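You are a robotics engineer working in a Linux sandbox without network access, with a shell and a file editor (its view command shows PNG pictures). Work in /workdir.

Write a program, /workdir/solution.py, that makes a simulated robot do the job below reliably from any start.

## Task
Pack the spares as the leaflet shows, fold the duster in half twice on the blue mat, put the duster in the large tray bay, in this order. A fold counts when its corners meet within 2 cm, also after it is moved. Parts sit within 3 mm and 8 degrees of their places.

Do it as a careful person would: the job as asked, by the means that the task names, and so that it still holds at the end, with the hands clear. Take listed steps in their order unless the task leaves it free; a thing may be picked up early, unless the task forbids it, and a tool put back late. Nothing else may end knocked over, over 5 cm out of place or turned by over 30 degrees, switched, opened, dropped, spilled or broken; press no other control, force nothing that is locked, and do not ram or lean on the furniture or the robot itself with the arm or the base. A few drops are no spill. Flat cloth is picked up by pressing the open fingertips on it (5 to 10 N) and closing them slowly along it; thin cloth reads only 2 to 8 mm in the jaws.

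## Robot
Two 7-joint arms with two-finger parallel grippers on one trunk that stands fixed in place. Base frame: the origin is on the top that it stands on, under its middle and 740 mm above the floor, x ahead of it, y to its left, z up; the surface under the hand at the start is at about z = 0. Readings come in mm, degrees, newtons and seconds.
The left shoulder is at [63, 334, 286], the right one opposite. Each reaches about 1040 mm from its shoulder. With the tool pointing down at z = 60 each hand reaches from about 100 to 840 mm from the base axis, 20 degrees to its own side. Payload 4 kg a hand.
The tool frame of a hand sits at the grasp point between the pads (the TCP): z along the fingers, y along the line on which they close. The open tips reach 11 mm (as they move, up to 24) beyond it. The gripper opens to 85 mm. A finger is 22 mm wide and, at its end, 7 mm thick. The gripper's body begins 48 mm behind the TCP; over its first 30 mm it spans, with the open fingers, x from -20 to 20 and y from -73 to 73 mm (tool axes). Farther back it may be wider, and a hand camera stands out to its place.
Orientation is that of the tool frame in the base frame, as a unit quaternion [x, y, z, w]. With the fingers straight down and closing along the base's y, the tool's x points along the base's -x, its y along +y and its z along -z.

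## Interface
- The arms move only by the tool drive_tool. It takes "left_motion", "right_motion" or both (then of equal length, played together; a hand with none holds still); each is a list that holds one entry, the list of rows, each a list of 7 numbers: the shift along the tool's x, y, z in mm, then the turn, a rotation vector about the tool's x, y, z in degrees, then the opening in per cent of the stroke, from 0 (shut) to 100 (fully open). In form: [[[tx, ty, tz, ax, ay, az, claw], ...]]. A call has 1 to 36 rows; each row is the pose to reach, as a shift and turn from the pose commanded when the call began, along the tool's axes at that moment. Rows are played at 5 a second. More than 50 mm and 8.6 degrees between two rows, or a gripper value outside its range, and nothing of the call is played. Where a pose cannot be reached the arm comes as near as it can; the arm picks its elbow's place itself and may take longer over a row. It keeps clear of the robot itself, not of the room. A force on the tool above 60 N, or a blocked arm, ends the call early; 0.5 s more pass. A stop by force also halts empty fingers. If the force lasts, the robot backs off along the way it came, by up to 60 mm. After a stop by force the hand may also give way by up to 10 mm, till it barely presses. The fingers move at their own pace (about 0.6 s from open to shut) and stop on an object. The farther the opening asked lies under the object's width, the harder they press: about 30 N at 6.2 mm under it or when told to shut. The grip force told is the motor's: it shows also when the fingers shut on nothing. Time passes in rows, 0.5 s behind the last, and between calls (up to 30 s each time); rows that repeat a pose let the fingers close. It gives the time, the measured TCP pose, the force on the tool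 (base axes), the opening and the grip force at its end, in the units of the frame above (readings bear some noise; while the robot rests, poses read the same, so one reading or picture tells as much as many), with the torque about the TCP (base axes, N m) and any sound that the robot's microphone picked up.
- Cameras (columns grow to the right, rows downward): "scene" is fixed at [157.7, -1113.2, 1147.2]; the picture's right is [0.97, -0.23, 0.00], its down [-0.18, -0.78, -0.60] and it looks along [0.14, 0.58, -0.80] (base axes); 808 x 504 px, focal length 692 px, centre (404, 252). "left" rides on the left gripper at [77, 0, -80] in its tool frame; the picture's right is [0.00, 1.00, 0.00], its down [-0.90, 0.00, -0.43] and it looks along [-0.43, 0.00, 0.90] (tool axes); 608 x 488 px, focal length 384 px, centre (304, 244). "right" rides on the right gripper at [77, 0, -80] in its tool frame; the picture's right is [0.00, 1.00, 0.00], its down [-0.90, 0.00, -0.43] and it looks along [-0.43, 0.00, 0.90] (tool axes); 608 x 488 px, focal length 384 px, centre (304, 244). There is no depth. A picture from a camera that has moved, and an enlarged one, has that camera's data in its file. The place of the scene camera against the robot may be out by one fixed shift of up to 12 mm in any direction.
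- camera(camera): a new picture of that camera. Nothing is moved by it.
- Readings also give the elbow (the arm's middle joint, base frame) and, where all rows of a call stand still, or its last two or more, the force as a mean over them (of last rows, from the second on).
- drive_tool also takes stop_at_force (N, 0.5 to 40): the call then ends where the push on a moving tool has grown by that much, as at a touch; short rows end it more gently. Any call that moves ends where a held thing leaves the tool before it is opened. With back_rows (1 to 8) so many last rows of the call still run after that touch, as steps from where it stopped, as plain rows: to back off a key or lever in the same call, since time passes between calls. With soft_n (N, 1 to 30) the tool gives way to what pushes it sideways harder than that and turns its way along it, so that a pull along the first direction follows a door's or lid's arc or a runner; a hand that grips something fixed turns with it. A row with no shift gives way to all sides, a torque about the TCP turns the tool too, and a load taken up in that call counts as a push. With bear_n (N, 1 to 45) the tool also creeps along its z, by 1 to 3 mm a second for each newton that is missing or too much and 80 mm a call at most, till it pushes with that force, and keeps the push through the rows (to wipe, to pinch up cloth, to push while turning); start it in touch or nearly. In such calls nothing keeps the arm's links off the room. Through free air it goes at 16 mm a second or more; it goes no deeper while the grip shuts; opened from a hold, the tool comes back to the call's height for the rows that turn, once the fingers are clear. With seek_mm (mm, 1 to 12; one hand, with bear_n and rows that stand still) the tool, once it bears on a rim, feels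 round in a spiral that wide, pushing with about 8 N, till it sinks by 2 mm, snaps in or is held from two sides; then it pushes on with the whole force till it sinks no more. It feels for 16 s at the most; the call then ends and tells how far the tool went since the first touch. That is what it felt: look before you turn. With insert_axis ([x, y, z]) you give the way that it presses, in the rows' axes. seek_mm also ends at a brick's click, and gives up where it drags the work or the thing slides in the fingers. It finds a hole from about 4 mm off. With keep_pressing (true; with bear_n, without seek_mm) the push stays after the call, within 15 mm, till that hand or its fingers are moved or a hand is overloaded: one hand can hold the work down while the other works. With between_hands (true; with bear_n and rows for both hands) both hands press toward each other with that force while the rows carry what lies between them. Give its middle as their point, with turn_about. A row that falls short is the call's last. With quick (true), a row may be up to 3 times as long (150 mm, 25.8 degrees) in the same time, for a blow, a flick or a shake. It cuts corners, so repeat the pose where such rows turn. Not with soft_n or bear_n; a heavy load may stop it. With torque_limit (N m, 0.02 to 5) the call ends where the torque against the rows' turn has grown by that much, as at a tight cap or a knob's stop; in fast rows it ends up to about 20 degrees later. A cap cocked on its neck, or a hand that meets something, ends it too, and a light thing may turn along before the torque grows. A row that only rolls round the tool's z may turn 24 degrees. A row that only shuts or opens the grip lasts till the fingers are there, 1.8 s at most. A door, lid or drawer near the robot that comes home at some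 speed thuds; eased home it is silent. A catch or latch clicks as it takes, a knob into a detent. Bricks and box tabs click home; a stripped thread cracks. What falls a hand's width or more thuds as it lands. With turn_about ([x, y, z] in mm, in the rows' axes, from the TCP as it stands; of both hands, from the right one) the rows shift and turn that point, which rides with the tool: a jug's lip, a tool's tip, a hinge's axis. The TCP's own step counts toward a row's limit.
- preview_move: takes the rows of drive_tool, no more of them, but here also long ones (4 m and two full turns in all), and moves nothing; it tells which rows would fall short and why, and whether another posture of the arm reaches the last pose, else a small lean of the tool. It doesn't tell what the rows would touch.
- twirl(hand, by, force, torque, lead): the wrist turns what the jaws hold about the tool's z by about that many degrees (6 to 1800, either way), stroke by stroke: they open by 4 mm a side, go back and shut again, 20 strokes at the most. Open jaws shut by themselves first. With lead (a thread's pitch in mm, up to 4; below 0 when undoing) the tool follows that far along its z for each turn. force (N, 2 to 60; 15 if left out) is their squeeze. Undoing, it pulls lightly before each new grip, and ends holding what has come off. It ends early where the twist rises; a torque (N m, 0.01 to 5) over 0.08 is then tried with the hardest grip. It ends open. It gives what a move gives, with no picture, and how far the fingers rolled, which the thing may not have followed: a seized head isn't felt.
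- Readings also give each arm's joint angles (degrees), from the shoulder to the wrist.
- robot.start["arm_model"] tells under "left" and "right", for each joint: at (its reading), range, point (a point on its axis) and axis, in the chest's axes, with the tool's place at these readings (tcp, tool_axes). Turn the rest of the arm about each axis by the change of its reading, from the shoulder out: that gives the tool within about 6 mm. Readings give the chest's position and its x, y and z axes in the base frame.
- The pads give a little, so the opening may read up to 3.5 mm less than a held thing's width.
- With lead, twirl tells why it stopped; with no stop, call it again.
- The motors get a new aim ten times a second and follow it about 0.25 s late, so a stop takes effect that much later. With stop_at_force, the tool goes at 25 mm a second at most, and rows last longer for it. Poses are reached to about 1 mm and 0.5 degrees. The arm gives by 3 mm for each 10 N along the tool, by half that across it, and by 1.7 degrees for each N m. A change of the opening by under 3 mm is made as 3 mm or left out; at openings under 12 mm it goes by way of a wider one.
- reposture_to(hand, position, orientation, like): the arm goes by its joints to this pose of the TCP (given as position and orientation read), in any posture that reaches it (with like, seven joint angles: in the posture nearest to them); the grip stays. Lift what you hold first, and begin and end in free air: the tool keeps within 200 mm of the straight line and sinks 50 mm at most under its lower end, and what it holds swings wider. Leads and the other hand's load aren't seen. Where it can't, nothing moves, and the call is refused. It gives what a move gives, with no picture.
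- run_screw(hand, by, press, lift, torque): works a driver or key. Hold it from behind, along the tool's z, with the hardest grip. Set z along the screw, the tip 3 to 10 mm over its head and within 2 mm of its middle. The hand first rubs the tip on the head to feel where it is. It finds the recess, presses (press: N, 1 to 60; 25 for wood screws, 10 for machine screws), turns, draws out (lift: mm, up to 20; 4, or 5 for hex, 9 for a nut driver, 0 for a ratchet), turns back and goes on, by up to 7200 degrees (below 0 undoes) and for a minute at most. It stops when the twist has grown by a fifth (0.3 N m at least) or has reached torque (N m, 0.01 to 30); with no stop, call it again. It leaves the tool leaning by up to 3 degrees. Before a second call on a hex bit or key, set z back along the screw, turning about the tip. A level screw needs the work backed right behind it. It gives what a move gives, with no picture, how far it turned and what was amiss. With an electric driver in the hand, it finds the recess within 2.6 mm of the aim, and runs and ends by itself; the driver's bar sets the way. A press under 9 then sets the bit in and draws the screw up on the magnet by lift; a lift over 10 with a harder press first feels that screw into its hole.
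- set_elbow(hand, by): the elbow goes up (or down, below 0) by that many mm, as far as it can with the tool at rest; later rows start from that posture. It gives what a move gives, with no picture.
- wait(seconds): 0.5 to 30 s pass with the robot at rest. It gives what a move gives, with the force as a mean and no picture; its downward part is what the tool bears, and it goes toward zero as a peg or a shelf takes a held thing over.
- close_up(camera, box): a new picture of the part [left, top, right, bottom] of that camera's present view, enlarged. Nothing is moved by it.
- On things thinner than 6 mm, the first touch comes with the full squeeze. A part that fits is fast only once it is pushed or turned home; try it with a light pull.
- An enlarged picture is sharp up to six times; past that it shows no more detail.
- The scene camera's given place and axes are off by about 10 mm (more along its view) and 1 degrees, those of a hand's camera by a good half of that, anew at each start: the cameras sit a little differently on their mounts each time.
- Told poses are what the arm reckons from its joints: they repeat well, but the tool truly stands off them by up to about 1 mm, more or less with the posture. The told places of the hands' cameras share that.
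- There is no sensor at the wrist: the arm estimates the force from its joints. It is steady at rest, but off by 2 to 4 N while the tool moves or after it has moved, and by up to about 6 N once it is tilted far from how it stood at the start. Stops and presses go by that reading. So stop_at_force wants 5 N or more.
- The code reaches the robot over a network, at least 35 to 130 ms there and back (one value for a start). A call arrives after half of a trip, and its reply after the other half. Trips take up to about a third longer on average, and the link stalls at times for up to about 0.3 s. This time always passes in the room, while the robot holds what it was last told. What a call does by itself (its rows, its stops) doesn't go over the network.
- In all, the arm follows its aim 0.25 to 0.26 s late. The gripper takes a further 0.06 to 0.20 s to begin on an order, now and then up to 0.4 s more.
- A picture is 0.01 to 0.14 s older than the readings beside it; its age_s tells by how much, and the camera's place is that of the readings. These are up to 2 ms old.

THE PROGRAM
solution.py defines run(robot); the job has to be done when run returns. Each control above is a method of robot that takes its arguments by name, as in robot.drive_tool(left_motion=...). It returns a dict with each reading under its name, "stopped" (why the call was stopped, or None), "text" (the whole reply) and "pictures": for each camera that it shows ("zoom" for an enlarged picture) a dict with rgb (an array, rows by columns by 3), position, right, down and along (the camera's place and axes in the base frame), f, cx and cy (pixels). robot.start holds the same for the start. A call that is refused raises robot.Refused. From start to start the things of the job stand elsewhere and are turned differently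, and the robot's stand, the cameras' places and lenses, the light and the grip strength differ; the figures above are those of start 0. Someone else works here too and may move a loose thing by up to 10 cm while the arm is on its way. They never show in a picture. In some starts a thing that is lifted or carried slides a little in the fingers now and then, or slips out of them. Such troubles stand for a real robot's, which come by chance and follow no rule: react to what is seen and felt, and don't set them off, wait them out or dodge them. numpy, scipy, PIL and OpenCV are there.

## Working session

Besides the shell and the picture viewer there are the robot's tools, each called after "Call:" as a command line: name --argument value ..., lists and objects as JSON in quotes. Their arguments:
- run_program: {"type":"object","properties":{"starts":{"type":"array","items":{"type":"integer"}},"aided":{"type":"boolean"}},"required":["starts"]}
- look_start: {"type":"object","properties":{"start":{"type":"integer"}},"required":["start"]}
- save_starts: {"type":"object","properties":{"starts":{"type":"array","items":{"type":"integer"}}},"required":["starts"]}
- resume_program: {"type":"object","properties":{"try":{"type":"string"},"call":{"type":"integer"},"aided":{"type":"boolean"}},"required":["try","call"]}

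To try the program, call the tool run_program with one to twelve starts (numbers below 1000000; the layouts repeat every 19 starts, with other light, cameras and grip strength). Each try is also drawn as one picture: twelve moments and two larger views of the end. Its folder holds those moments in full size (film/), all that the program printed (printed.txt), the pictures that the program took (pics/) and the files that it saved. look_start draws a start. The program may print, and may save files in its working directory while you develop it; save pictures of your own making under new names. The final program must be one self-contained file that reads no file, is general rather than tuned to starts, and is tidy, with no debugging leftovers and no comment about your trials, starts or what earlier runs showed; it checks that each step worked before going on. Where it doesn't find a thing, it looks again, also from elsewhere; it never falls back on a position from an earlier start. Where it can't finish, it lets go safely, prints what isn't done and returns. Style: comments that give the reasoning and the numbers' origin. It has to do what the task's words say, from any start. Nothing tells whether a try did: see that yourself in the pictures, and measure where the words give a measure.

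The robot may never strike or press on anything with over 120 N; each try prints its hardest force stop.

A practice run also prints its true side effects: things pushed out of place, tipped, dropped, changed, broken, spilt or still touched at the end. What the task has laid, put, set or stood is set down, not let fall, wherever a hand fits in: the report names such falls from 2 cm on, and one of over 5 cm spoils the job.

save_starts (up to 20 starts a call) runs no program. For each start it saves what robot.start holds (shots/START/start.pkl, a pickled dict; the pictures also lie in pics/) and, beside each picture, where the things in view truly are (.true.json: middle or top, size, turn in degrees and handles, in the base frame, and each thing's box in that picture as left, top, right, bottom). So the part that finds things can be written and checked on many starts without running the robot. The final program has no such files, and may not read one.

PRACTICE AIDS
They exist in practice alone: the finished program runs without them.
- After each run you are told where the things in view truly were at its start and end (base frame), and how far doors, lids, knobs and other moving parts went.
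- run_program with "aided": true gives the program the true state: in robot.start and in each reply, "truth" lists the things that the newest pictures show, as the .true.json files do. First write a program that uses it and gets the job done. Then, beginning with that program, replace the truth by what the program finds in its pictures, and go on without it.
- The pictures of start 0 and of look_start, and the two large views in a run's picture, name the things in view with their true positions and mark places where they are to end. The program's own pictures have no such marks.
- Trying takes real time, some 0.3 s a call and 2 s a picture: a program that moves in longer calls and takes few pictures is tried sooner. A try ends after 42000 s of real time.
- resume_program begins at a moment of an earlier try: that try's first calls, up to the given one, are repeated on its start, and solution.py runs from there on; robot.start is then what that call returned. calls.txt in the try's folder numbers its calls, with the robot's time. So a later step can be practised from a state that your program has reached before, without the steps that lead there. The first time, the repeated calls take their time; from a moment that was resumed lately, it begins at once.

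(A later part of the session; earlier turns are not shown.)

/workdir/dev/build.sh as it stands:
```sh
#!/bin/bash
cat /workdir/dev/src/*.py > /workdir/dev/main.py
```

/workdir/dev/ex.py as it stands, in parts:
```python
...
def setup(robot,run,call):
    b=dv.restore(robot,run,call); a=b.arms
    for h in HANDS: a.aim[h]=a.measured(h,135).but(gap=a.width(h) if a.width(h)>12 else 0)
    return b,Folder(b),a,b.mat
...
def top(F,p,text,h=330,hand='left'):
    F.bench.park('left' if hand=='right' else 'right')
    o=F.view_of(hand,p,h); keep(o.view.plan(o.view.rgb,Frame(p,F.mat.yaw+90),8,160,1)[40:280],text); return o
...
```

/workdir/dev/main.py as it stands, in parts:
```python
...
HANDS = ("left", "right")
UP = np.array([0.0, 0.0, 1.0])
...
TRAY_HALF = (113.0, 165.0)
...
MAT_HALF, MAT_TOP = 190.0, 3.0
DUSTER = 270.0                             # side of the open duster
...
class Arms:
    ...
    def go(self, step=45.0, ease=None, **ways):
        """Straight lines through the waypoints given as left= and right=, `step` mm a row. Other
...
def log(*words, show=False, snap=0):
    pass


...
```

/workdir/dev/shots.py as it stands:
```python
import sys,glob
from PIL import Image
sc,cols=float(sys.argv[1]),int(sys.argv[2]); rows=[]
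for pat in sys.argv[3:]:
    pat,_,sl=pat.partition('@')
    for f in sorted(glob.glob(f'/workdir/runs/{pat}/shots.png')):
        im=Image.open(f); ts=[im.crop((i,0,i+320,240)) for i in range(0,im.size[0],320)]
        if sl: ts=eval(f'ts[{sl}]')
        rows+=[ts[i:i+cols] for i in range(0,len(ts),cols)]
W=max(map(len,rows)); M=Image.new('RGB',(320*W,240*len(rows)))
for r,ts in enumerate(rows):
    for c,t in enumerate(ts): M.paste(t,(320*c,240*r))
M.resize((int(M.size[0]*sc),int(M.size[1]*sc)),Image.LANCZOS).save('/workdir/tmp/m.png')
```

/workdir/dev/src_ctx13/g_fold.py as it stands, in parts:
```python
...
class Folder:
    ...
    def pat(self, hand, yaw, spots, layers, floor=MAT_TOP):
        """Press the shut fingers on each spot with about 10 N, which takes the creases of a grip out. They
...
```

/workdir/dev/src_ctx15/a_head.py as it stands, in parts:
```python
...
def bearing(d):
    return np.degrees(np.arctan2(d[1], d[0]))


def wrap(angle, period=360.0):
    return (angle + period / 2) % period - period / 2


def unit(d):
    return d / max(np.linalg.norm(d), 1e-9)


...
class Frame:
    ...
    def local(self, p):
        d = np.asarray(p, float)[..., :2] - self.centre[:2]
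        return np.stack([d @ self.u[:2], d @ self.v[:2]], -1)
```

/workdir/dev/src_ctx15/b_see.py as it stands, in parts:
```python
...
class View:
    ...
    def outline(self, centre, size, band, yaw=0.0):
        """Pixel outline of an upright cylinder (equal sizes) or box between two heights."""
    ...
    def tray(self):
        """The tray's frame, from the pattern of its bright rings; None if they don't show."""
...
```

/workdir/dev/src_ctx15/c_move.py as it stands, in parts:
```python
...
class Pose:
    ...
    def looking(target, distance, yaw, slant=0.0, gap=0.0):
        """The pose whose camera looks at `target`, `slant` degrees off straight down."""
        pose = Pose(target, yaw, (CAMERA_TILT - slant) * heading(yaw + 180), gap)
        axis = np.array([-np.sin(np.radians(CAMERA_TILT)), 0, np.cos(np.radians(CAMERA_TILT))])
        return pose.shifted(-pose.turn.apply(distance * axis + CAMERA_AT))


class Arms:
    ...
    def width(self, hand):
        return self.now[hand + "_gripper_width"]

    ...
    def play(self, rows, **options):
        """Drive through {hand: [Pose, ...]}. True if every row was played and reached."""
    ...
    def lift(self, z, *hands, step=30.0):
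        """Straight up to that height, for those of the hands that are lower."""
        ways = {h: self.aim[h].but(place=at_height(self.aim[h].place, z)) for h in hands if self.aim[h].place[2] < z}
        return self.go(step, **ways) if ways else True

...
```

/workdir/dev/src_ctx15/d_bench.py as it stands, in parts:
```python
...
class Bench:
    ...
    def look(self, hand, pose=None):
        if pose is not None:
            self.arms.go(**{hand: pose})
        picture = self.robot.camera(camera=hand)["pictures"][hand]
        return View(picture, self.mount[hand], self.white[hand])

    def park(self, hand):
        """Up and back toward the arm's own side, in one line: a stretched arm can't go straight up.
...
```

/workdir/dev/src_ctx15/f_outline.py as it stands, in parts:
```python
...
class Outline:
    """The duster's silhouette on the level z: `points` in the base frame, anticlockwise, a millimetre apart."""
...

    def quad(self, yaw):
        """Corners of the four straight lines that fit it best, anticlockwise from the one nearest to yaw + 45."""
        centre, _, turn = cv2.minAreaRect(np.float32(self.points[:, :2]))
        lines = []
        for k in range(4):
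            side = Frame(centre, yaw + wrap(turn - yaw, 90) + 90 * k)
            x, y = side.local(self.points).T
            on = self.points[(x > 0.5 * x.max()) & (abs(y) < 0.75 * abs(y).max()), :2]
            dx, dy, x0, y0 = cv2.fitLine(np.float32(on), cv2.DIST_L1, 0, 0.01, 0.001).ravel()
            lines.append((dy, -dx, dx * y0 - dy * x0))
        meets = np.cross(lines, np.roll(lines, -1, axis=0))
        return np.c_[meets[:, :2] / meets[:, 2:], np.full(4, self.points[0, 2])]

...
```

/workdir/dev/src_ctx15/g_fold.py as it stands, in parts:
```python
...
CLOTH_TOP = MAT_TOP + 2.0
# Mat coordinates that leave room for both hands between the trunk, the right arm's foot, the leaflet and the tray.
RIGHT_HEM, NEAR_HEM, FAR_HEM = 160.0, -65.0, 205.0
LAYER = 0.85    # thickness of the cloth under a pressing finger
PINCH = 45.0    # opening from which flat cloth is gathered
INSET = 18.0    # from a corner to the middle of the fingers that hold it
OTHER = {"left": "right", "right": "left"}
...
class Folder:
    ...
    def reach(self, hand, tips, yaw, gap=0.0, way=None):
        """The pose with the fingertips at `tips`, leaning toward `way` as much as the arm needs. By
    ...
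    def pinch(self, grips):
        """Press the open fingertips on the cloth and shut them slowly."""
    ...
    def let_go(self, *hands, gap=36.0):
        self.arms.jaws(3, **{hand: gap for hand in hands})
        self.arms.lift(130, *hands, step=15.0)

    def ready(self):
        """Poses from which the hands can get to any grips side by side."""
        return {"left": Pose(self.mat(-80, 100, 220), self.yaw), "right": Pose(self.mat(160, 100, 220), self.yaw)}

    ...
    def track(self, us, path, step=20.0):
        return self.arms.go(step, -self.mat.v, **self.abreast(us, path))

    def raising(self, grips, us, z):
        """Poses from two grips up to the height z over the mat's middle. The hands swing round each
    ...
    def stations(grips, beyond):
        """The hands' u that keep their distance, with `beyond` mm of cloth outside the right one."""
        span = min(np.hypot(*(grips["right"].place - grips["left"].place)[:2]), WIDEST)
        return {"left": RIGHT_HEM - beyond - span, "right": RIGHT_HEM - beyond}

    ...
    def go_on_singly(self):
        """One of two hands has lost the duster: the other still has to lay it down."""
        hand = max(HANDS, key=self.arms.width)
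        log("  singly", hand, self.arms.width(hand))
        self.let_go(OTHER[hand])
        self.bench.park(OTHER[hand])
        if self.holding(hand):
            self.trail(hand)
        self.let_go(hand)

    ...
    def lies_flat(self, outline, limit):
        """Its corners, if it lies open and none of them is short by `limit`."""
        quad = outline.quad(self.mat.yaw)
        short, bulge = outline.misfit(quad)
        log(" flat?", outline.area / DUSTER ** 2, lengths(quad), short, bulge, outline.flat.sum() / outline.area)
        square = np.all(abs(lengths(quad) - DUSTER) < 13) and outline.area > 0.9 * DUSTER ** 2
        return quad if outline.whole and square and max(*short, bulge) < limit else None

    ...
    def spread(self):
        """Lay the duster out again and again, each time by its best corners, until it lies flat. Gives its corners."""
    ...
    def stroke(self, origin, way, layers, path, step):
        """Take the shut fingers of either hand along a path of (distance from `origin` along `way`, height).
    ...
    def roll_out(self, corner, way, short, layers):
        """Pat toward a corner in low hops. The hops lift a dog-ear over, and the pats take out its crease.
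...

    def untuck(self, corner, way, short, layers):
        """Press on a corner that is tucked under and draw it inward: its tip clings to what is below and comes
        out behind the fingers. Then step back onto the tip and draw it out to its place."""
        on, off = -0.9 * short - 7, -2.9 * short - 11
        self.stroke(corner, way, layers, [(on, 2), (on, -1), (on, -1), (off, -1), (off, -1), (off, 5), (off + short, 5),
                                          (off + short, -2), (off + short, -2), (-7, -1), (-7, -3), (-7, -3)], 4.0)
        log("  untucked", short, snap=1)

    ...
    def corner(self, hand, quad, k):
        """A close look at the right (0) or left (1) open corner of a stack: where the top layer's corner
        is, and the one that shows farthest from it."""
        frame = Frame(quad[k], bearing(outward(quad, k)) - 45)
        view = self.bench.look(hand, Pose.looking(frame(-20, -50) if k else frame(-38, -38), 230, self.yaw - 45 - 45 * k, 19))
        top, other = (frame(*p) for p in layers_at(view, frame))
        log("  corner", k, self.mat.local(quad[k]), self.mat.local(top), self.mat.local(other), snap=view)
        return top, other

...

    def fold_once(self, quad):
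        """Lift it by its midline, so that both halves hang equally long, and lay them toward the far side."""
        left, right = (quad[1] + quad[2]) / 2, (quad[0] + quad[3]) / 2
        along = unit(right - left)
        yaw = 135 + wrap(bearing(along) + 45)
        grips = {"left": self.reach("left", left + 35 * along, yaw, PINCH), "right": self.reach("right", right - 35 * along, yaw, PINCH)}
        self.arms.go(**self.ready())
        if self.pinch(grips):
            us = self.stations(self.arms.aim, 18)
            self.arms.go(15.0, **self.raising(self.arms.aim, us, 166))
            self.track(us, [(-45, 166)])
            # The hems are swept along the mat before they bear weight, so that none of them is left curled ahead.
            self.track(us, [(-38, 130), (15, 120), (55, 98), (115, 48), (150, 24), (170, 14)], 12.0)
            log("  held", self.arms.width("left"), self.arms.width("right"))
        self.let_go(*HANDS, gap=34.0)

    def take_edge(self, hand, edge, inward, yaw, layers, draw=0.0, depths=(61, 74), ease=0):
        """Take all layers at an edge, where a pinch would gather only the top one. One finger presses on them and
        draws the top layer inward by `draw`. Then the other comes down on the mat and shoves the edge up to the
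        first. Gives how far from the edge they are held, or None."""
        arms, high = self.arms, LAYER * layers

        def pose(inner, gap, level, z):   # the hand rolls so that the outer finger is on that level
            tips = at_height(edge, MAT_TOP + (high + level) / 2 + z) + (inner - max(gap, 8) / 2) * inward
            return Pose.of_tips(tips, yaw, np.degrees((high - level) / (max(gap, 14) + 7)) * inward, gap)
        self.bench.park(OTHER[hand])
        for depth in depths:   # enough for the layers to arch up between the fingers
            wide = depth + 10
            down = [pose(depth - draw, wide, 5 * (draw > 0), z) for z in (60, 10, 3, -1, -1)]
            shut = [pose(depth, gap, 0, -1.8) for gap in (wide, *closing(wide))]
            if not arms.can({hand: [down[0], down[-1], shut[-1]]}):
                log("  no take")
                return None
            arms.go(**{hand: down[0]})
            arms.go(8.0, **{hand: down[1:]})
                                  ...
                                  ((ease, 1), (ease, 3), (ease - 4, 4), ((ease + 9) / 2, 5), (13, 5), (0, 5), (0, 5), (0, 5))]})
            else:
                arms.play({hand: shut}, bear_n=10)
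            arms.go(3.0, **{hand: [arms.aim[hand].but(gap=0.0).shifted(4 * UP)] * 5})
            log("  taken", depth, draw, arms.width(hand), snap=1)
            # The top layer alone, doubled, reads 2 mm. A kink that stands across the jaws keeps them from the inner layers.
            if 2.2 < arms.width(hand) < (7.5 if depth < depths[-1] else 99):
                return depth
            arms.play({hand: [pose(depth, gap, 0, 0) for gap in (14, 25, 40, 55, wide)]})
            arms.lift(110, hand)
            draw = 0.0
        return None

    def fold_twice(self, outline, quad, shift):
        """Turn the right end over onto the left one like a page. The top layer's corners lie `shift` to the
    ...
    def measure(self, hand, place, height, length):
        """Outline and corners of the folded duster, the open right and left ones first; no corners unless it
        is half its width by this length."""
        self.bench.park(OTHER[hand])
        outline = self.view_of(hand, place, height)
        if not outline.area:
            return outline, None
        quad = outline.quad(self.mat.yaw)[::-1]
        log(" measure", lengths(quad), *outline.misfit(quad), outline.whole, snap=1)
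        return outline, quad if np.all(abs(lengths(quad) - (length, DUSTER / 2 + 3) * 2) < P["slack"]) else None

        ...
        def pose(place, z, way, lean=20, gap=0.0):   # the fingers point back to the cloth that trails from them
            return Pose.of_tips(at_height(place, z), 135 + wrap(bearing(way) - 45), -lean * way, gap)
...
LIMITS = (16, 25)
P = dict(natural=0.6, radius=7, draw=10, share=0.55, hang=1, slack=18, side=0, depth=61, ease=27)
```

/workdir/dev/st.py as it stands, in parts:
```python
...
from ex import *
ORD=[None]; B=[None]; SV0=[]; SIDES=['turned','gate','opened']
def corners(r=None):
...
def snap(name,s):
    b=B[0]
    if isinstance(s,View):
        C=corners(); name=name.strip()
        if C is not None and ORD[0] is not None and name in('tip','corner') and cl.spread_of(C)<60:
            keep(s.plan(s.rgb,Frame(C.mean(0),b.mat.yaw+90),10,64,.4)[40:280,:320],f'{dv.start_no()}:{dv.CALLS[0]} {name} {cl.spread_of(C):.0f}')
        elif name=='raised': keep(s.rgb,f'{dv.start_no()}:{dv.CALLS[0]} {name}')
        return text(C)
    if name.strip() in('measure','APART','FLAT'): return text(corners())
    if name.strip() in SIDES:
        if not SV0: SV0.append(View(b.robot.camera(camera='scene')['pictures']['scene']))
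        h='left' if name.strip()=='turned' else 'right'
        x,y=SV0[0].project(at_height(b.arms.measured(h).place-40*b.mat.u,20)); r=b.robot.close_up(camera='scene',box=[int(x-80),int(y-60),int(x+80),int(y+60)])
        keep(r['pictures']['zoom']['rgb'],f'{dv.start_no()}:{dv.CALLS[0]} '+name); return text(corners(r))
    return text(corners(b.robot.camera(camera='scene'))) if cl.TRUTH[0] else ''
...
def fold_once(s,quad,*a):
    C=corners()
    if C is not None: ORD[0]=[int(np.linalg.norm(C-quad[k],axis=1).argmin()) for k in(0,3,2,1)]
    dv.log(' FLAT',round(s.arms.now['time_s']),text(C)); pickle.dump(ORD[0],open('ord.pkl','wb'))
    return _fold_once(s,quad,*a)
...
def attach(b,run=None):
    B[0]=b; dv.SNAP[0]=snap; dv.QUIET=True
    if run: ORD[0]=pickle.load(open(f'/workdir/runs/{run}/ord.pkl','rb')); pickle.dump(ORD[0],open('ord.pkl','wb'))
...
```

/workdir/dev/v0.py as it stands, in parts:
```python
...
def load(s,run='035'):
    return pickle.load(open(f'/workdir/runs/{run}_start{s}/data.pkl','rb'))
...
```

```bash
cd /workdir; python3 - <<'E'
import re
p='dev/src/g_fold.py'; s=open(p).read()
a=s.index('    def fold_once(self, quad):'); b=s.index('    def take_edge(')
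s=s[:a]+'''    def fold_once(self, quad):
        """Hang it by its far hem, lay its lower half down from the far side, and bring the held hem over to
        the other one. Gives the right and left corners of the lower half, or None."""
        mat, arms = self.mat, self.arms
        along = unit(quad[0] - quad[1])
        inward, yaw = np.cross(along, UP), 135 + wrap(bearing(along) + 45)
        grips = {hand: self.reach(hand, corner + 2 * INSET * way + P["flap"] * inward, yaw, PINCH)
                 for hand, corner, way in (("left", quad[1], along), ("right", quad[0], -along))}
        arms.go(**self.ready())
        if not self.pinch(grips):
            return self.let_go(*HANDS)
        us = self.stations(arms.aim, 2 * INSET + 10)
        drop = DUSTER - P["flap"] - PINCH / 2   # what hangs below the fingertips
        arms.go(20.0, **self.raising(arms.aim, us, drop + 35))
        self.track(us, [(208, drop + 30)])
        self.track(us, [(205, drop - 2), (165, drop - 15), (110, drop - 45), (55, drop - 95), (P["back"], drop - 130)], 12.0)
        under = {hand: Outline(self.bench.look(hand), CLOTH_TOP).corner_by(mat(us[hand] + 2 * INSET * side, OPEN_HEM), side * mat.u, mat.v)
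                 for hand, side in (("right", 1), ("left", -1))}
        log("  lower", *(x for c in under.values() for x in (mat.local(c[0]), c[1])), snap=1)
        shift = np.mean([mat.local(under[hand][0])[0] - us[hand] for hand in HANDS])

        def poses(path):
            return {hand: [self.reach(hand, mat(us[hand] + shift, mat.local(under[hand][0])[1] - P["flap"] - PINCH / 2 + ahead + max(gap, 4) / 2, z),
                                      self.yaw, gap) for ahead, z, gap in path] for hand in HANDS}
        floor = MAT_TOP + 2 * LAYER
        arms.go(10.0, **poses([(-50, drop - 138, 0), (-15, 52, 0), (12, 28, 0), (10, 16, 0), (0, floor + 2, 0), (0, floor - 1, 0)]))
        log("  down", arms.width("left"), arms.width("right"), snap=1)
        arms.play(poses([(0, floor - 1, gap) for gap in (14, 22, 30, 38, PINCH, PINCH)]))
        log("  unpinched", snap=1)
        arms.lift(130, *HANDS, step=15.0)
        log("  laid", snap=1)
        return [under[hand][0] for hand in ("right", "left")]

'''+s[b:]
s=s.replace("RIGHT_HEM, NEAR_HEM, FAR_HEM = 160.0, -65.0, 205.0","RIGHT_HEM, NEAR_HEM, FAR_HEM, OPEN_HEM = 160.0, -65.0, 205.0, 180.0")
s=s.replace("Pose.looking(frame(-20, -50) if k else frame(-38, -38), 230, self.yaw - 45 - 45 * k, 19)","Pose.looking(frame(-50, -20) if k else frame(-38, -38), 230, self.yaw + 45 + 45 * k, 19)")
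s=s.replace("quad = outline.quad(self.mat.yaw)[::-1]","quad = outline.quad(self.mat.yaw)")
s=s.replace("P = dict(natural=0.6,","P = dict(flap=40.5, back=25, natural=0.6,")
open(p,'w').write(s)
p='dev/src/f_outline.py'; s=open(p).read()
s=s.replace('''    def quad(self, yaw):''','''    def corner_by(self, guess, *outward):
        """Where the two hems meet that face these ways near `guess`, and how far the cloth falls short of that place."""
        x, y = ((self.points - guess) @ way for way in outward)
        tip = np.argmax(x + y - 1000 * (np.hypot(x, y) > 80))
        x, y = x - x[tip], y - y[tip]
        hems = [np.median(np.r_[a[(abs(b + 45) < 20) & (abs(a) < 30)], 0]) for a, b in ((x, y), (y, x))]
        return self.points[tip] + np.dot(hems, outward), np.hypot(x - hems[0], y - hems[1]).min()

    def quad(self, yaw):''')
open(p,'w').write(s)
E
bash dev/build.sh
python3 - <<'E'
p='/workdir/dev/st.py'; s=open(p).read()
s=s.replace("SIDES=['turned','gate','opened']","SIDES=['turned','gate']")
s=s.replace("h='left' if name.strip()=='turned' else 'right'","h='left' if name.strip() in('turned','taken') else 'right'")
s=s.replace("for k in(0,3,2,1)]","for k in(3,0,1,2)]")
open(p,'w').write(s)
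E
cat > solution.py <<'E'
import sys; sys.path.insert(0,'/workdir/dev')
from st import *
def run(robot):
    b,F,a,mat=setup(robot,'175_start24',98); attach(b); SIDES.extend(['lower','down','unpinched'])
    F.fold_once(F.spread())
    o,q=F.measure('left',mat(15,110),500,270); top(F,mat(15,110),'half',500)
    for k in (0,1): F.corner('left',q,k)
    print('\n'.join(dv.LOG))
E
```

```text
(no output)
```

Call:
resume_program --try "175_start24" --call 98 --aided true

```text
start 24: the program ran to its end; ended at 286 s after 32 calls; force stops 0; side effects: none; picture: runs/178_start24/film.png
truly, at the start (base frame, mm): spares tray middle [389.0, -438.0, 12.0], turned -45.0 degrees; red wire nozzle middle [598.0, -587.0, 23.0], turned -48.0 degrees; yellow wire nozzle middle [369.0, -655.0, 23.0], turned -57.0 degrees; green wire nozzle middle [518.0, -644.0, 23.0], turned -29.0 degrees; spare sensor middle [605.0, -453.0, 23.0], turned -54.0 degrees; oil dropper middle [685.0, -488.0, 37.0], turned -17.0 degrees; grease pot middle [466.0, -682.0, 16.0], turned -34.0 degrees; test wire spool middle [532.0, -559.0, 17.0], turned -41.0 degrees; fuse pack middle [566.0, -499.0, 16.0], turned -11.0 degrees; duster middle [184.0, -192.0, 23.0], its own corners [[86.0, -217.0, 16.0], [173.0, -241.0, 5.0], [193.0, -240.0, 18.0], [220.0, -118.0, 4.0]], 24% lying open; blue mat top [159.0, -202.0, 3.0], turned -45.0 degrees; large tray bay top [344.0, -483.0, 4.0], turned -45.0 degrees; leaflet middle [588.0, -138.0, 133.0], turned -33.0 degrees
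truly, at the end (base frame, mm): spares tray middle [389.0, -438.0, 12.0], turned -45.0 degrees; red wire nozzle middle [598.0, -587.0, 23.0], turned -48.0 degrees; yellow wire nozzle middle [369.0, -655.0, 23.0], turned -57.0 degrees; green wire nozzle middle [518.0, -644.0, 23.0], turned -29.0 degrees; spare sensor middle [605.0, -453.0, 23.0], turned -54.0 degrees; oil dropper middle [685.0, -488.0, 37.0], turned -17.0 degrees; grease pot middle [466.0, -682.0, 16.0], turned -34.0 degrees; test wire spool middle [532.0, -559.0, 17.0], turned -41.0 degrees; fuse pack middle [566.0, -499.0, 16.0], turned -11.0 degrees; duster middle [253.0, -124.0, 7.0], its own corners [[405.0, -168.0, 15.0], [368.0, -188.0, 15.0], [198.0, 6.0, 21.0], [215.0, 26.0, 1.0]], 53% lying open; blue mat top [159.0, -202.0, 3.0], turned -45.0 degrees; large tray bay top [344.0, -483.0, 4.0], turned -45.0 degrees; leaflet middle [595.0, -132.0, 133.0], turned -35.0 degrees
 truth 160,-83,4 162,192,5 -111,177,20 -106,-82,20 |384 0.99
 flat? 1 [272.4 272.  274.1 263.6] [2.  6.2 4.2 1.6] 9.56 0.95
 flat? 1 [272.4 272.  274.1 263.6] [2.  6.2 4.2 1.6] 9.56 0.95
 FLAT 230 160,-83,4 162,192,5 -111,177,20 -106,-82,20 |384
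  pinched ('l', 28, 2.0) ('r', 29, 4.8)
  lower [153.3 156. ] 14.16 [-124.4  182. ] 0.79 150,198,14 131,35,46 -121,47,61 -120,198,1 |314
  !! right F [-0.3 -1.8 17. ]
  down 2 2.4 152,196,15 135,122,14 -118,145,18 -120,198,1 |274
  unpinched 152,196,15 137,154,17 -118,179,11 -121,199,1 |273
  laid 152,196,15 140,155,15 -118,172,21 -120,198,1 |272
 truth 152,196,15 140,155,15 -118,172,21 -120,198,1 |272 0.53
 measure [272.3 140.4 272.4 150.8] [1.4 3.4 0.9 1.2] 3.26 True 152,196,15 140,155,15 -118,172,21 -120,198,1 |272
 truth 152,196,15 140,155,15 -118,172,21 -120,198,1 |272 0.53
  corner 0 [148.6 201.3] [148.2 197.6] [149.6 196.8] 152,196,15 140,155,15 -118,172,21 -120,198,1 |272
  corner 1 [-123.7  198.5] [-121.6  167.2] [-119.7  200.5] 152,196,15 140,155,15 -118,172,21 -120,198,1 |272
```

```bash
cd /workdir; ls runs/178_start24/pics | grep png; cat runs/178_start24/log.txt | cut -c1-60 | head -8; python3 dev/shots.py 1.2 4 '178_*'; cat dev/mont.py
```

```text
127_left.png
129_left.png
143_right.png
144_left.png
145_scene.png
146_zoom.png
148_zoom.png
150_zoom.png
152_scene.png
155_left.png
157_left.png
159_left.png
161_left.png
[100]  truth 160,-83,4 162,192,5 -111,177,20 -106,-82,20 |38
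[100]  flat? 1 [272.4 272.  274.1 263.6] [2.  6.2 4.2 1.6] 9
[100]  flat? 1 [272.4 272.  274.1 263.6] [2.  6.2 4.2 1.6] 9
[100]  FLAT 230 160,-83,4 162,192,5 -111,177,20 -106,-82,20 
[108]   pinched ('l', 28, 2.0) ('r', 29, 4.8)
[115]   lower [153.3 156. ] 14.16 [-124.4  182. ] 0.79 150,1
[116]   !! right F [-0.3 -1.8 17. ]
[117]   down 2 2.4 152,196,15 135,122,14 -118,145,18 -120,19
import sys,glob,os
from PIL import Image,ImageDraw
# usage: mont.py out cols scale files...
out,cols,sc=sys.argv[1],int(sys.argv[2]),float(sys.argv[3]); fs=sys.argv[4:]
ims=[Image.open(f).convert('RGB') for f in fs]
w=int(max(i.size[0] for i in ims)*sc);h=int(max(i.size[1] for i in ims)*sc)
M=Image.new('RGB',(w*cols,h*((len(ims)+cols-1)//cols)))
for j,(i,f) in enumerate(zip(ims,fs)):
    i=i.resize((int(i.size[0]*sc),int(i.size[1]*sc)),Image.LANCZOS); ImageDraw.Draw(i).text((3,3),os.path.basename(f)[:-4],fill=(255,255,0))
    M.paste(i,((j%cols)*w,(j//cols)*h))
M.save(out)
```

View /workdir/tmp/m.png

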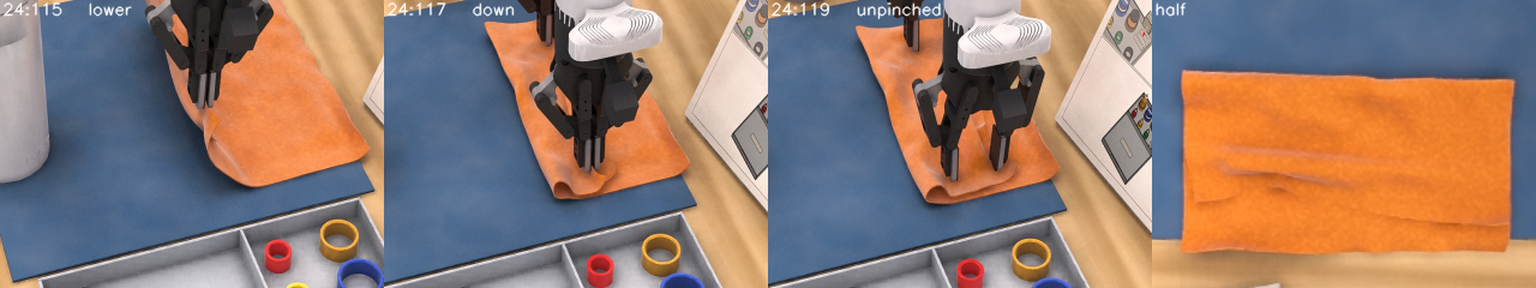

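```bash
cd /workdir; python3 dev/mont.py tmp/m.png 2 0.7 runs/178_start24/pics/143_right.png runs/178_start24/pics/144_left.png; grep -o '"leaflet[^}]*}' shots/5/*.true.json shots/5/pics/*.true.json 2>/dev/null | head -2; python3 - <<'E'
import json,glob,numpy as np
for n in range(19):
    f=glob.glob(f'/workdir/shots/{n}/**/*scene*.true.json',recursive=True)[0]
    d=json.load(open(f)); d=d if isinstance(d,list) else d.get('things',d)
    g={t['name']:t for t in d}; m=g['blue mat']; l=g['leaflet']
    c=np.array(l['middle'][:2])-np.array((m.get('top') or m['middle'])[:2])
    print(n,round(c@[.707,-.707]),round(c@[.707,.707]),{k:v for k,v in l.items() if k not in('name','middle','box')})
E
```

```text
shots/5/pics/000_left.true.json:"leaflet", "centre": [588.0, -138.0, 133.0], "size": [420.0, 193.0, 265.0], "yaw": -33.0, "tilt": 0, "foot_top_z": [0.0, 265.0], "box": [96, 129, 381, 488]}
shots/5/pics/000_right.true.json:"leaflet", "centre": [588.0, -138.0, 133.0], "size": [420.0, 193.0, 265.0], "yaw": -33.0, "tilt": 0, "foot_top_z": [0.0, 265.0], "box": [499, 200, 608, 410]}Traceback (most recent call last):
  File "<stdin>", line 6, in <module>
KeyError: 'middle'
```

View /workdir/tmp/m.png

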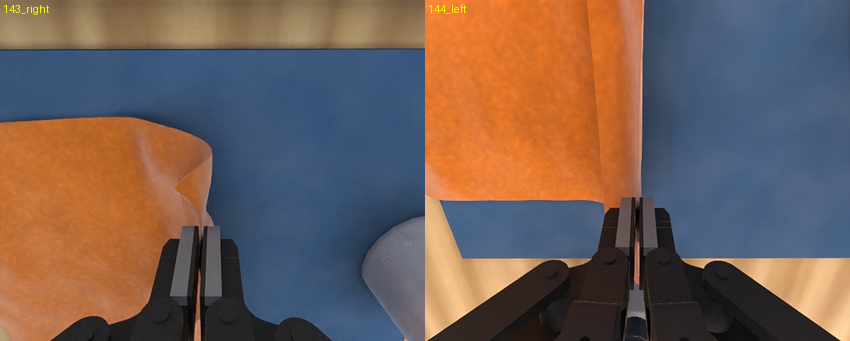

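```bash
cd /workdir; python3 - <<'E'
p='dev/src/g_fold.py'; s=open(p).read()
s=s.replace('''        self.track(us, [(208, drop + 30)])
        self.track(us, [(205, drop - 2), (165, drop - 15), (110, drop - 45), (55, drop - 95), (P["back"], drop - 130)], 12.0)
''','''        self.track(us, [(200, drop + 30)])
        self.track(us, [(197, drop - 2), (155, drop - 15), (95, drop - 45), (35, drop - 95), (P["back"], drop - 130), (75, drop - 130)], 12.0)
''').replace("back=25","back=5").replace("poses([(-50, drop - 138, 0), (-15, 52, 0)","poses([(-15, 56, 0)")
open(p,'w').write(s)
E
bash dev/build.sh
cat > solution.py <<'E'
import sys; sys.path.insert(0,'/workdir/dev')
from st import *
def run(robot):
    b,F,a,mat=setup(robot,'175_start24',98); attach(b); SIDES.extend(['down','unpinched'])
    F.fold_once(F.spread())
    o,q=F.measure('left',mat(15,110),500,270); top(F,mat(15,110),'half',500); side(b,mat(15,110),'side',1.3)
    for k in (0,1): F.corner('left',q,k)
    print('\n'.join(l for l in dv.LOG if 'truth' not in l))
E
```

```text
(no output)
```

Call:
resume_program --try "175_start24" --call 98 --aided true

```text
start 24: the program ran to its end; ended at 279 s after 34 calls; force stops 0; side effects: none; picture: runs/179_start24/film.png
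truly, at the start (base frame, mm): spares tray middle [389.0, -438.0, 12.0], turned -45.0 degrees; red wire nozzle middle [598.0, -587.0, 23.0], turned -48.0 degrees; yellow wire nozzle middle [369.0, -655.0, 23.0], turned -57.0 degrees; green wire nozzle middle [518.0, -644.0, 23.0], turned -29.0 degrees; spare sensor middle [605.0, -453.0, 23.0], turned -54.0 degrees; oil dropper middle [685.0, -488.0, 37.0], turned -17.0 degrees; grease pot middle [466.0, -682.0, 16.0], turned -34.0 degrees; test wire spool middle [532.0, -559.0, 17.0], turned -41.0 degrees; fuse pack middle [566.0, -499.0, 16.0], turned -11.0 degrees; duster middle [184.0, -192.0, 23.0], its own corners [[86.0, -217.0, 16.0], [173.0, -241.0, 5.0], [193.0, -240.0, 18.0], [220.0, -118.0, 4.0]], 24% lying open; blue mat top [159.0, -202.0, 3.0], turned -45.0 degrees; large tray bay top [344.0, -483.0, 4.0], turned -45.0 degrees; leaflet middle [588.0, -138.0, 133.0], turned -33.0 degrees
truly, at the end (base frame, mm): spares tray middle [389.0, -438.0, 12.0], turned -45.0 degrees; red wire nozzle middle [598.0, -587.0, 23.0], turned -48.0 degrees; yellow wire nozzle middle [369.0, -655.0, 23.0], turned -57.0 degrees; green wire nozzle middle [518.0, -644.0, 23.0], turned -29.0 degrees; spare sensor middle [605.0, -453.0, 23.0], turned -54.0 degrees; oil dropper middle [685.0, -488.0, 37.0], turned -17.0 degrees; grease pot middle [466.0, -682.0, 16.0], turned -34.0 degrees; test wire spool middle [532.0, -559.0, 17.0], turned -41.0 degrees; fuse pack middle [566.0, -499.0, 16.0], turned -11.0 degrees; duster middle [258.0, -126.0, 7.0], its own corners [[401.0, -179.0, 4.0], [395.0, -166.0, 11.0], [202.0, 8.0, 22.0], [209.0, 15.0, 4.0]], 49% lying open; blue mat top [159.0, -202.0, 3.0], turned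 -45.0 degrees; large tray bay top [344.0, -483.0, 4.0], turned -45.0 degrees; leaflet middle [595.0, -132.0, 133.0], turned -35.0 degrees
side 157,185,4 143,190,11 -116,177,22 -116,186,4 |274 44.9
 flat? 1 [272.4 272.  274.1 263.6] [2.  6.2 4.2 1.6] 9.56 0.95
 flat? 1 [272.4 272.  274.1 263.6] [2.  6.2 4.2 1.6] 9.56 0.95
 FLAT 230 160,-83,4 162,192,5 -111,177,20 -106,-82,20 |384
  pinched ('l', 28, 2.0) ('r', 29, 2.0)
  lower [154.9 187.3] 1.24 [-121.7  186.8] 4.98 156,184,10 136,97,54 -118,98,69 -116,186,4 |294
  down 2 2 156,184,10 138,157,9 -118,151,13 -116,186,4 |276
  unpinched 157,185,4 138,192,13 -116,174,21 -116,186,4 |274
  laid 157,185,4 143,190,11 -116,177,22 -116,186,4 |274
 measure [273.5 135.9 277.6 125.3] [2.2 3.9 3.8 0.5] 3.91 True 157,185,4 143,190,11 -116,177,22 -116,186,4 |274
  corner 0 [152.7 187.5] [151.1 148.3] [153.8 186. ] 157,185,4 143,190,11 -116,177,22 -116,186,4 |274
  corner 1 [-120.8  187.4] [-118.7  174. ] [-116.3  187.9] 157,185,4 143,190,11 -116,177,22 -116,186,4 |274
```

```bash
cd /workdir; python3 dev/shots.py 1.2 4 '179_*'
```

```text
(no output)
```

View /workdir/tmp/m.png

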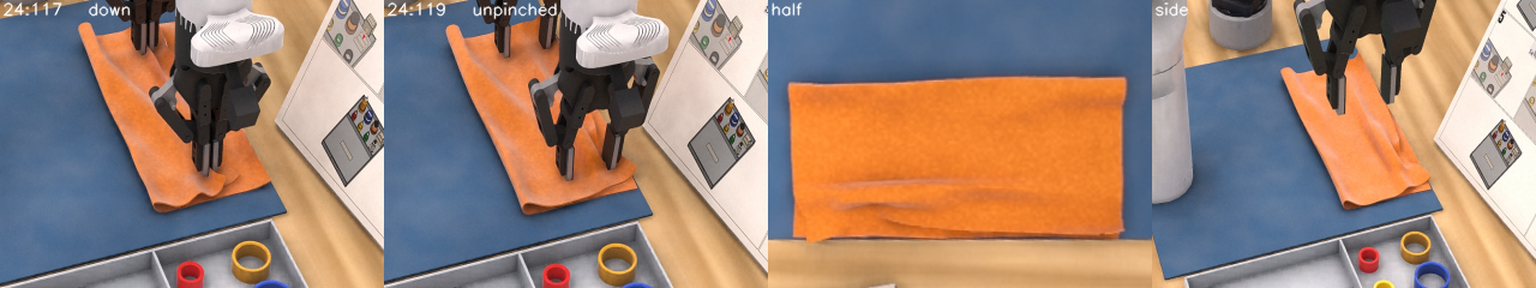

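```bash
cd /workdir; python3 - <<'E'
p='dev/src/g_fold.py'; s=open(p).read()
s=s.replace('corner + 2 * INSET * way + P["flap"]','corner + P["inset"] * way + P["flap"]').replace("self.stations(arms.aim, 2 * INSET + 10)",'self.stations(arms.aim, P["inset"] + 5)').replace("us[hand] + 2 * INSET * side",'us[hand] + P["inset"] * side').replace("P = dict(","P = dict(inset=14, ")
s=s.replace('''            arms.play({hand: [pose(depth, gap, 0, 0) for gap in (14, 25, 40, 55, wide)]})''','''            arms.go(**{hand: [pose(depth, gap, 0, 0) for gap in (14, 25, 40, 55, wide)]})''')
s=s.replace('''        self.bench.park(OTHER[hand])
        for depth in depths:   # enough''','''        # The outer finger starts 10 mm off the edge, and is 20 thick at the height of the tray's rim.
        room = -TRAY_HALF[0] - self.bench.tray.local(edge)[0] - 34
        if room < 0:
            return None
        draw = min(draw, room)
        self.bench.park(OTHER[hand])
        for depth in depths:   # enough''')
s=s.replace('''    def untuck(self''','''    def pat(self, start, end, count, layers):
        """Press straight down at so many places from `start` to `end`."""
        stops = np.linspace(0, np.linalg.norm(end - start), count)
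        self.stroke(start, unit(end - start), layers, [(d, z) for d in stops for z in (25, 8, -3, -3, 25)][1:-1], 20.0)
        log("  patted", snap=1)

    def untuck(self''')
open(p,'w').write(s)
E
bash dev/build.sh
cat > dev/ex8.py <<'E'
from st import *
def go(robot,run_,call,**p):
    b,F,a,mat=setup(robot,run_,call); attach(b); main.P.update(p); SIDES.extend(['unpinched'])
    R,L=F.fold_once(F.spread())
    o,q=F.measure('left',mat(15,110),500,270); top(F,mat(15,110),'half',500)
    al=unit(R-L)
    F.pat(q[2]+16*mat.v+20*al,q[3]+16*mat.v-20*al,5,2)
    for c,s in ((R,-1),(L,1)): F.roll_out(c+14*s*al,mat.v,20,2)
    o,q=F.measure('left',mat(15,110),500,270); top(F,mat(15,110),'half',500); side(b,mat(15,110),'side',1.3)
    for k in (0,1): F.corner('left',q,k)
    F.fold_twice(o,q,0)
    F.roll_out(0.7 * q[1] + 0.3 * q[2], -al, 28, 4)
    F.corner('left',q,1); top(F,mat(-50,110),'quarter',330)
    print('\n'.join(l for l in dv.LOG if 'truth' not in l))
E
cat > solution.py <<'E'
import sys; sys.path.insert(0,'/workdir/dev')
from ex8 import *
def run(robot): go(robot,'175_start24',98)
E
```

```text
(no output)
```

Call:
resume_program --try "175_start24" --call 98 --aided true

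```text
start 24: the program crashed; ended at 322 s after 50 calls; force stops 0; side effects: none; picture: runs/180_start24/film.png
truly, at the start (base frame, mm): spares tray middle [389.0, -438.0, 12.0], turned -45.0 degrees; red wire nozzle middle [598.0, -587.0, 23.0], turned -48.0 degrees; yellow wire nozzle middle [369.0, -655.0, 23.0], turned -57.0 degrees; green wire nozzle middle [518.0, -644.0, 23.0], turned -29.0 degrees; spare sensor middle [605.0, -453.0, 23.0], turned -54.0 degrees; oil dropper middle [685.0, -488.0, 37.0], turned -17.0 degrees; grease pot middle [466.0, -682.0, 16.0], turned -34.0 degrees; test wire spool middle [532.0, -559.0, 17.0], turned -41.0 degrees; fuse pack middle [566.0, -499.0, 16.0], turned -11.0 degrees; duster middle [184.0, -192.0, 23.0], its own corners [[86.0, -217.0, 16.0], [173.0, -241.0, 5.0], [193.0, -240.0, 18.0], [220.0, -118.0, 4.0]], 24% lying open; blue mat top [159.0, -202.0, 3.0], turned -45.0 degrees; large tray bay top [344.0, -483.0, 4.0], turned -45.0 degrees; leaflet middle [588.0, -138.0, 133.0], turned -33.0 degrees
truly, at the end (base frame, mm): spares tray middle [389.0, -438.0, 12.0], turned -45.0 degrees; red wire nozzle middle [598.0, -587.0, 23.0], turned -48.0 degrees; yellow wire nozzle middle [369.0, -655.0, 23.0], turned -57.0 degrees; green wire nozzle middle [518.0, -644.0, 23.0], turned -29.0 degrees; spare sensor middle [605.0, -453.0, 23.0], turned -54.0 degrees; oil dropper middle [685.0, -488.0, 37.0], turned -17.0 degrees; grease pot middle [466.0, -682.0, 16.0], turned -34.0 degrees; test wire spool middle [532.0, -559.0, 17.0], turned -41.0 degrees; fuse pack middle [566.0, -499.0, 16.0], turned -11.0 degrees; duster middle [262.0, -122.0, 8.0], its own corners [[401.0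, -182.0, 4.0], [396.0, -168.0, 12.0], [236.0, 24.0, 10.0], [211.0, 13.0, 4.0]], 46% lying open; blue mat top [159.0, -202.0, 3.0], turned -45.0 degrees; large tray bay top [344.0, -483.0, 4.0], turned -45.0 degrees; leaflet middle [595.0, -132.0, 133.0], turned -35.0 degrees
side 159,183,4 145,189,12 -104,212,10 -114,186,4 |272 45.1
Traceback (most recent call last):
  File "solution.py", line 3, in run
    def run(robot): go(robot,'175_start24',98)
                    ~~^^^^^^^^^^^^^^^^^^^^^^^^
  File "/workdir/dev/ex8.py", line 10, in go
    for k in (0,1): F.corner('left',q,k)
                    ~~~~~~~~^^^^^^^^^^^^
  File "/workdir/dev/main.py", line 1681, in corner
    frame = Frame(quad[k], bearing(outward(quad, k)) - 45)
                  ~~~~^^^
TypeError: 'NoneType' object is not subscriptable
```

```bash
cd /workdir; python3 dev/shots.py 1.1 3 '180_*'
```

```text
(no output)
```

View /workdir/tmp/m.png

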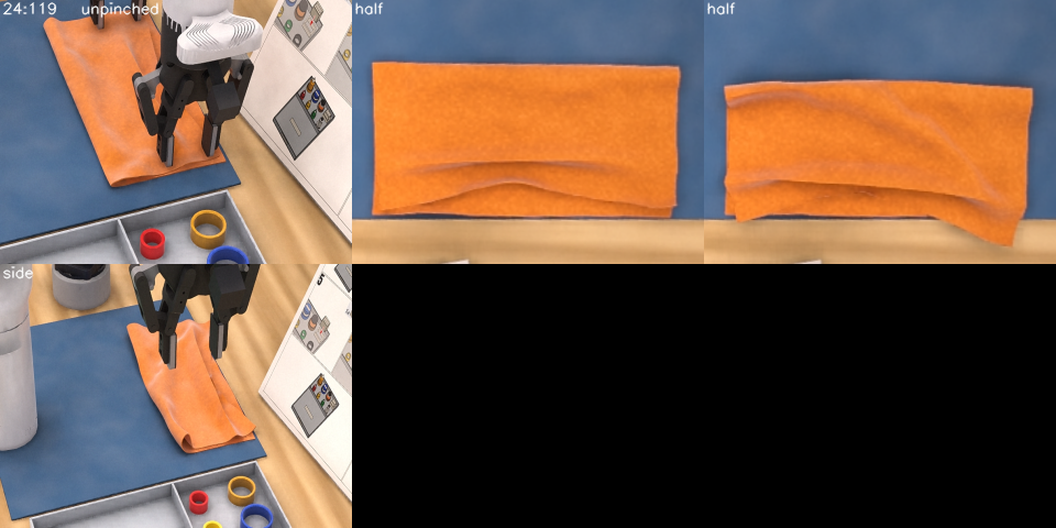

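```bash
cd /workdir; grep -v truth runs/180_start24/log.txt | cut -c1-170
```

```text
[100]  flat? 1 [272.4 272.  274.1 263.6] [2.  6.2 4.2 1.6] 9.56 0.95
[100]  flat? 1 [272.4 272.  274.1 263.6] [2.  6.2 4.2 1.6] 9.56 0.95
[100]  FLAT 230 160,-83,4 162,192,5 -111,177,20 -106,-82,20 |384
[108]   pinched ('l', 29, 2.4) ('r', 29, 3.3)
[114]   lower [157.5 185.4] 2.19 [-119.6  185.8] 5.27 158,182,9 153,90,52 -118,90,65 -114,185,4 |296
[116]   down 2.4 2.4 158,182,9 152,152,13 -120,142,18 -114,185,4 |281
[119]   unpinched 159,183,4 150,179,5 -117,177,5 -114,186,4 |276
[121]   laid 159,183,6 150,178,12 -116,172,19 -114,186,4 |276
[124]  measure [274.8 135.8 276.3 135.8] [0.5 5.1 2.1 0.5] 4.08 True 159,183,6 150,178,12 -116,172,19 -114,186,4 |276
[132]   patted 159,183,7 150,178,12 -116,173,19 -114,186,4 |275
[137]   rolled 20 159,183,4 145,187,13 -116,174,18 -114,186,4 |276
[142]   rolled 20 159,183,4 145,189,12 -104,212,10 -114,186,4 |272
[144]  measure [272.3 128.4 276.3 115.8] [0.4 4.6 6.7 4.1] 20.93 True 159,183,4 145,189,12 -104,212,10 -114,186,4 |272
```

```bash
cd /workdir; python3 - <<'E'
p='dev/src/g_fold.py'; s=open(p).read()
s=s.replace("inset=14,","inset=32, taut=3, over=22,")
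s=s.replace("mat(us[hand] + shift, mat","mat(us[hand] + shift + (P['taut'] if hand == 'right' else -P['taut']), mat")
s=s.replace("(12, 28, 0), (10, 16, 0),",'(P["over"], 36, 0), (P["over"], 22, 0), (6, 10, 0),')
open(p,'w').write(s)
E
bash dev/build.sh
cat > dev/ex8.py <<'E'
from st import *
def go(robot,run_,call,**p):
    b,F,a,mat=setup(robot,run_,call); attach(b); main.P.update(slack=30,**p); SIDES.extend(['down','taken'])
    R,L=F.fold_once(F.spread())
    o,q=F.measure('left',mat(15,110),500,270); top(F,mat(15,110),'half',500)
    al=unit(R-L)
    F.fold_twice(o,q,0)
    F.roll_out(0.7 * q[1] + 0.3 * q[2], -al, 28, 4)
    F.corner('left',q,1); top(F,mat(-50,110),'quarter',330)
    print('\n'.join(l for l in dv.LOG if 'truth' not in l))
E
```

```text
(no output)
```

Call:
resume_program --try "175_start24" --call 98 --aided true

```text
start 24: the program ran to its end; ended at 338 s after 59 calls; force stops 0; side effects: none; picture: runs/181_start24/film.png
truly, at the start (base frame, mm): spares tray middle [389.0, -438.0, 12.0], turned -45.0 degrees; red wire nozzle middle [598.0, -587.0, 23.0], turned -48.0 degrees; yellow wire nozzle middle [369.0, -655.0, 23.0], turned -57.0 degrees; green wire nozzle middle [518.0, -644.0, 23.0], turned -29.0 degrees; spare sensor middle [605.0, -453.0, 23.0], turned -54.0 degrees; oil dropper middle [685.0, -488.0, 37.0], turned -17.0 degrees; grease pot middle [466.0, -682.0, 16.0], turned -34.0 degrees; test wire spool middle [532.0, -559.0, 17.0], turned -41.0 degrees; fuse pack middle [566.0, -499.0, 16.0], turned -11.0 degrees; duster middle [184.0, -192.0, 23.0], its own corners [[86.0, -217.0, 16.0], [173.0, -241.0, 5.0], [193.0, -240.0, 18.0], [220.0, -118.0, 4.0]], 24% lying open; blue mat top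 [159.0, -202.0, 3.0], turned -45.0 degrees; large tray bay top [344.0, -483.0, 4.0], turned -45.0 degrees; leaflet middle [588.0, -138.0, 133.0], turned -33.0 degrees
truly, at the end (base frame, mm): spares tray middle [389.0, -438.0, 12.0], turned -45.0 degrees; red wire nozzle middle [598.0, -587.0, 23.0], turned -48.0 degrees; yellow wire nozzle middle [369.0, -655.0, 23.0], turned -57.0 degrees; green wire nozzle middle [518.0, -644.0, 23.0], turned -29.0 degrees; spare sensor middle [605.0, -453.0, 23.0], turned -54.0 degrees; oil dropper middle [685.0, -488.0, 37.0], turned -17.0 degrees; grease pot middle [466.0, -682.0, 16.0], turned -34.0 degrees; test wire spool middle [532.0, -559.0, 17.0], turned -41.0 degrees; fuse pack middle [566.0, -499.0, 16.0], turned -11.0 degrees; duster middle [219.0, -71.0, 10.0], its own corners [[274.0, -40.0, 26.0], [213.0, 25.0, 14.0], [217.0, 27.0, 16.0], [212.0, 15.0, 4.0]], 25% lying open; blue mat top [159.0, -202.0, 3.0], turned -45.0 degrees; large tray bay top [344.0, -483.0, 4.0], turned -45.0 degrees; leaflet middle [595.0, -132.0, 133.0], turned -35.0 degrees
 flat? 1 [272.4 272.  274.1 263.6] [2.  6.2 4.2 1.6] 9.56 0.95
 flat? 1 [272.4 272.  274.1 263.6] [2.  6.2 4.2 1.6] 9.56 0.95
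 FLAT 230 160,-83,4 162,192,5 -111,177,20 -106,-82,20 |384
  pinched ('l', 28, 2.0) ('r', 29, 2.4)
  lower [156.4 192.8] 2.11 [-118.7  189.7] 5.38 156,187,16 148,93,78 -114,98,62 -114,188,4 |288
  down 2 2.4 156,187,16 150,152,17 -116,150,20 -114,188,4 |274
  unpinched 157,191,8 153,184,17 -118,179,20 -114,189,4 |276
  laid 157,191,8 154,186,16 -116,190,19 -114,189,4 |272
 measure [272.1 123.2 279.3 126.4] [0.4 0.3 0.3 2.9] 3.06 True 157,191,8 154,186,16 -116,190,19 -114,189,4 |272
  taken 61 10 8.4 126,170,14 107,184,37 -114,191,18 -114,189,4 |241
  !! left F [-4.9  4.8 13.8]
  taken 74 0 3.3 118,168,5 106,186,52 -114,190,18 -114,189,4 |234
  turned 35 -31,188,24 -118,193,15 -119,198,17 -114,189,4 |89
  rolled 28 -31,194,26 -121,196,14 -119,201,16 -114,189,4 |90
  corner 1 [-118.7  192.9] [-71.2 162.6] [-120.7  200.4] -31,194,26 -121,196,14 -119,201,16 -114,189,4 |90
```

```bash
cd /workdir; python3 dev/shots.py 1.1 3 '181_*'
```

```text
(no output)
```

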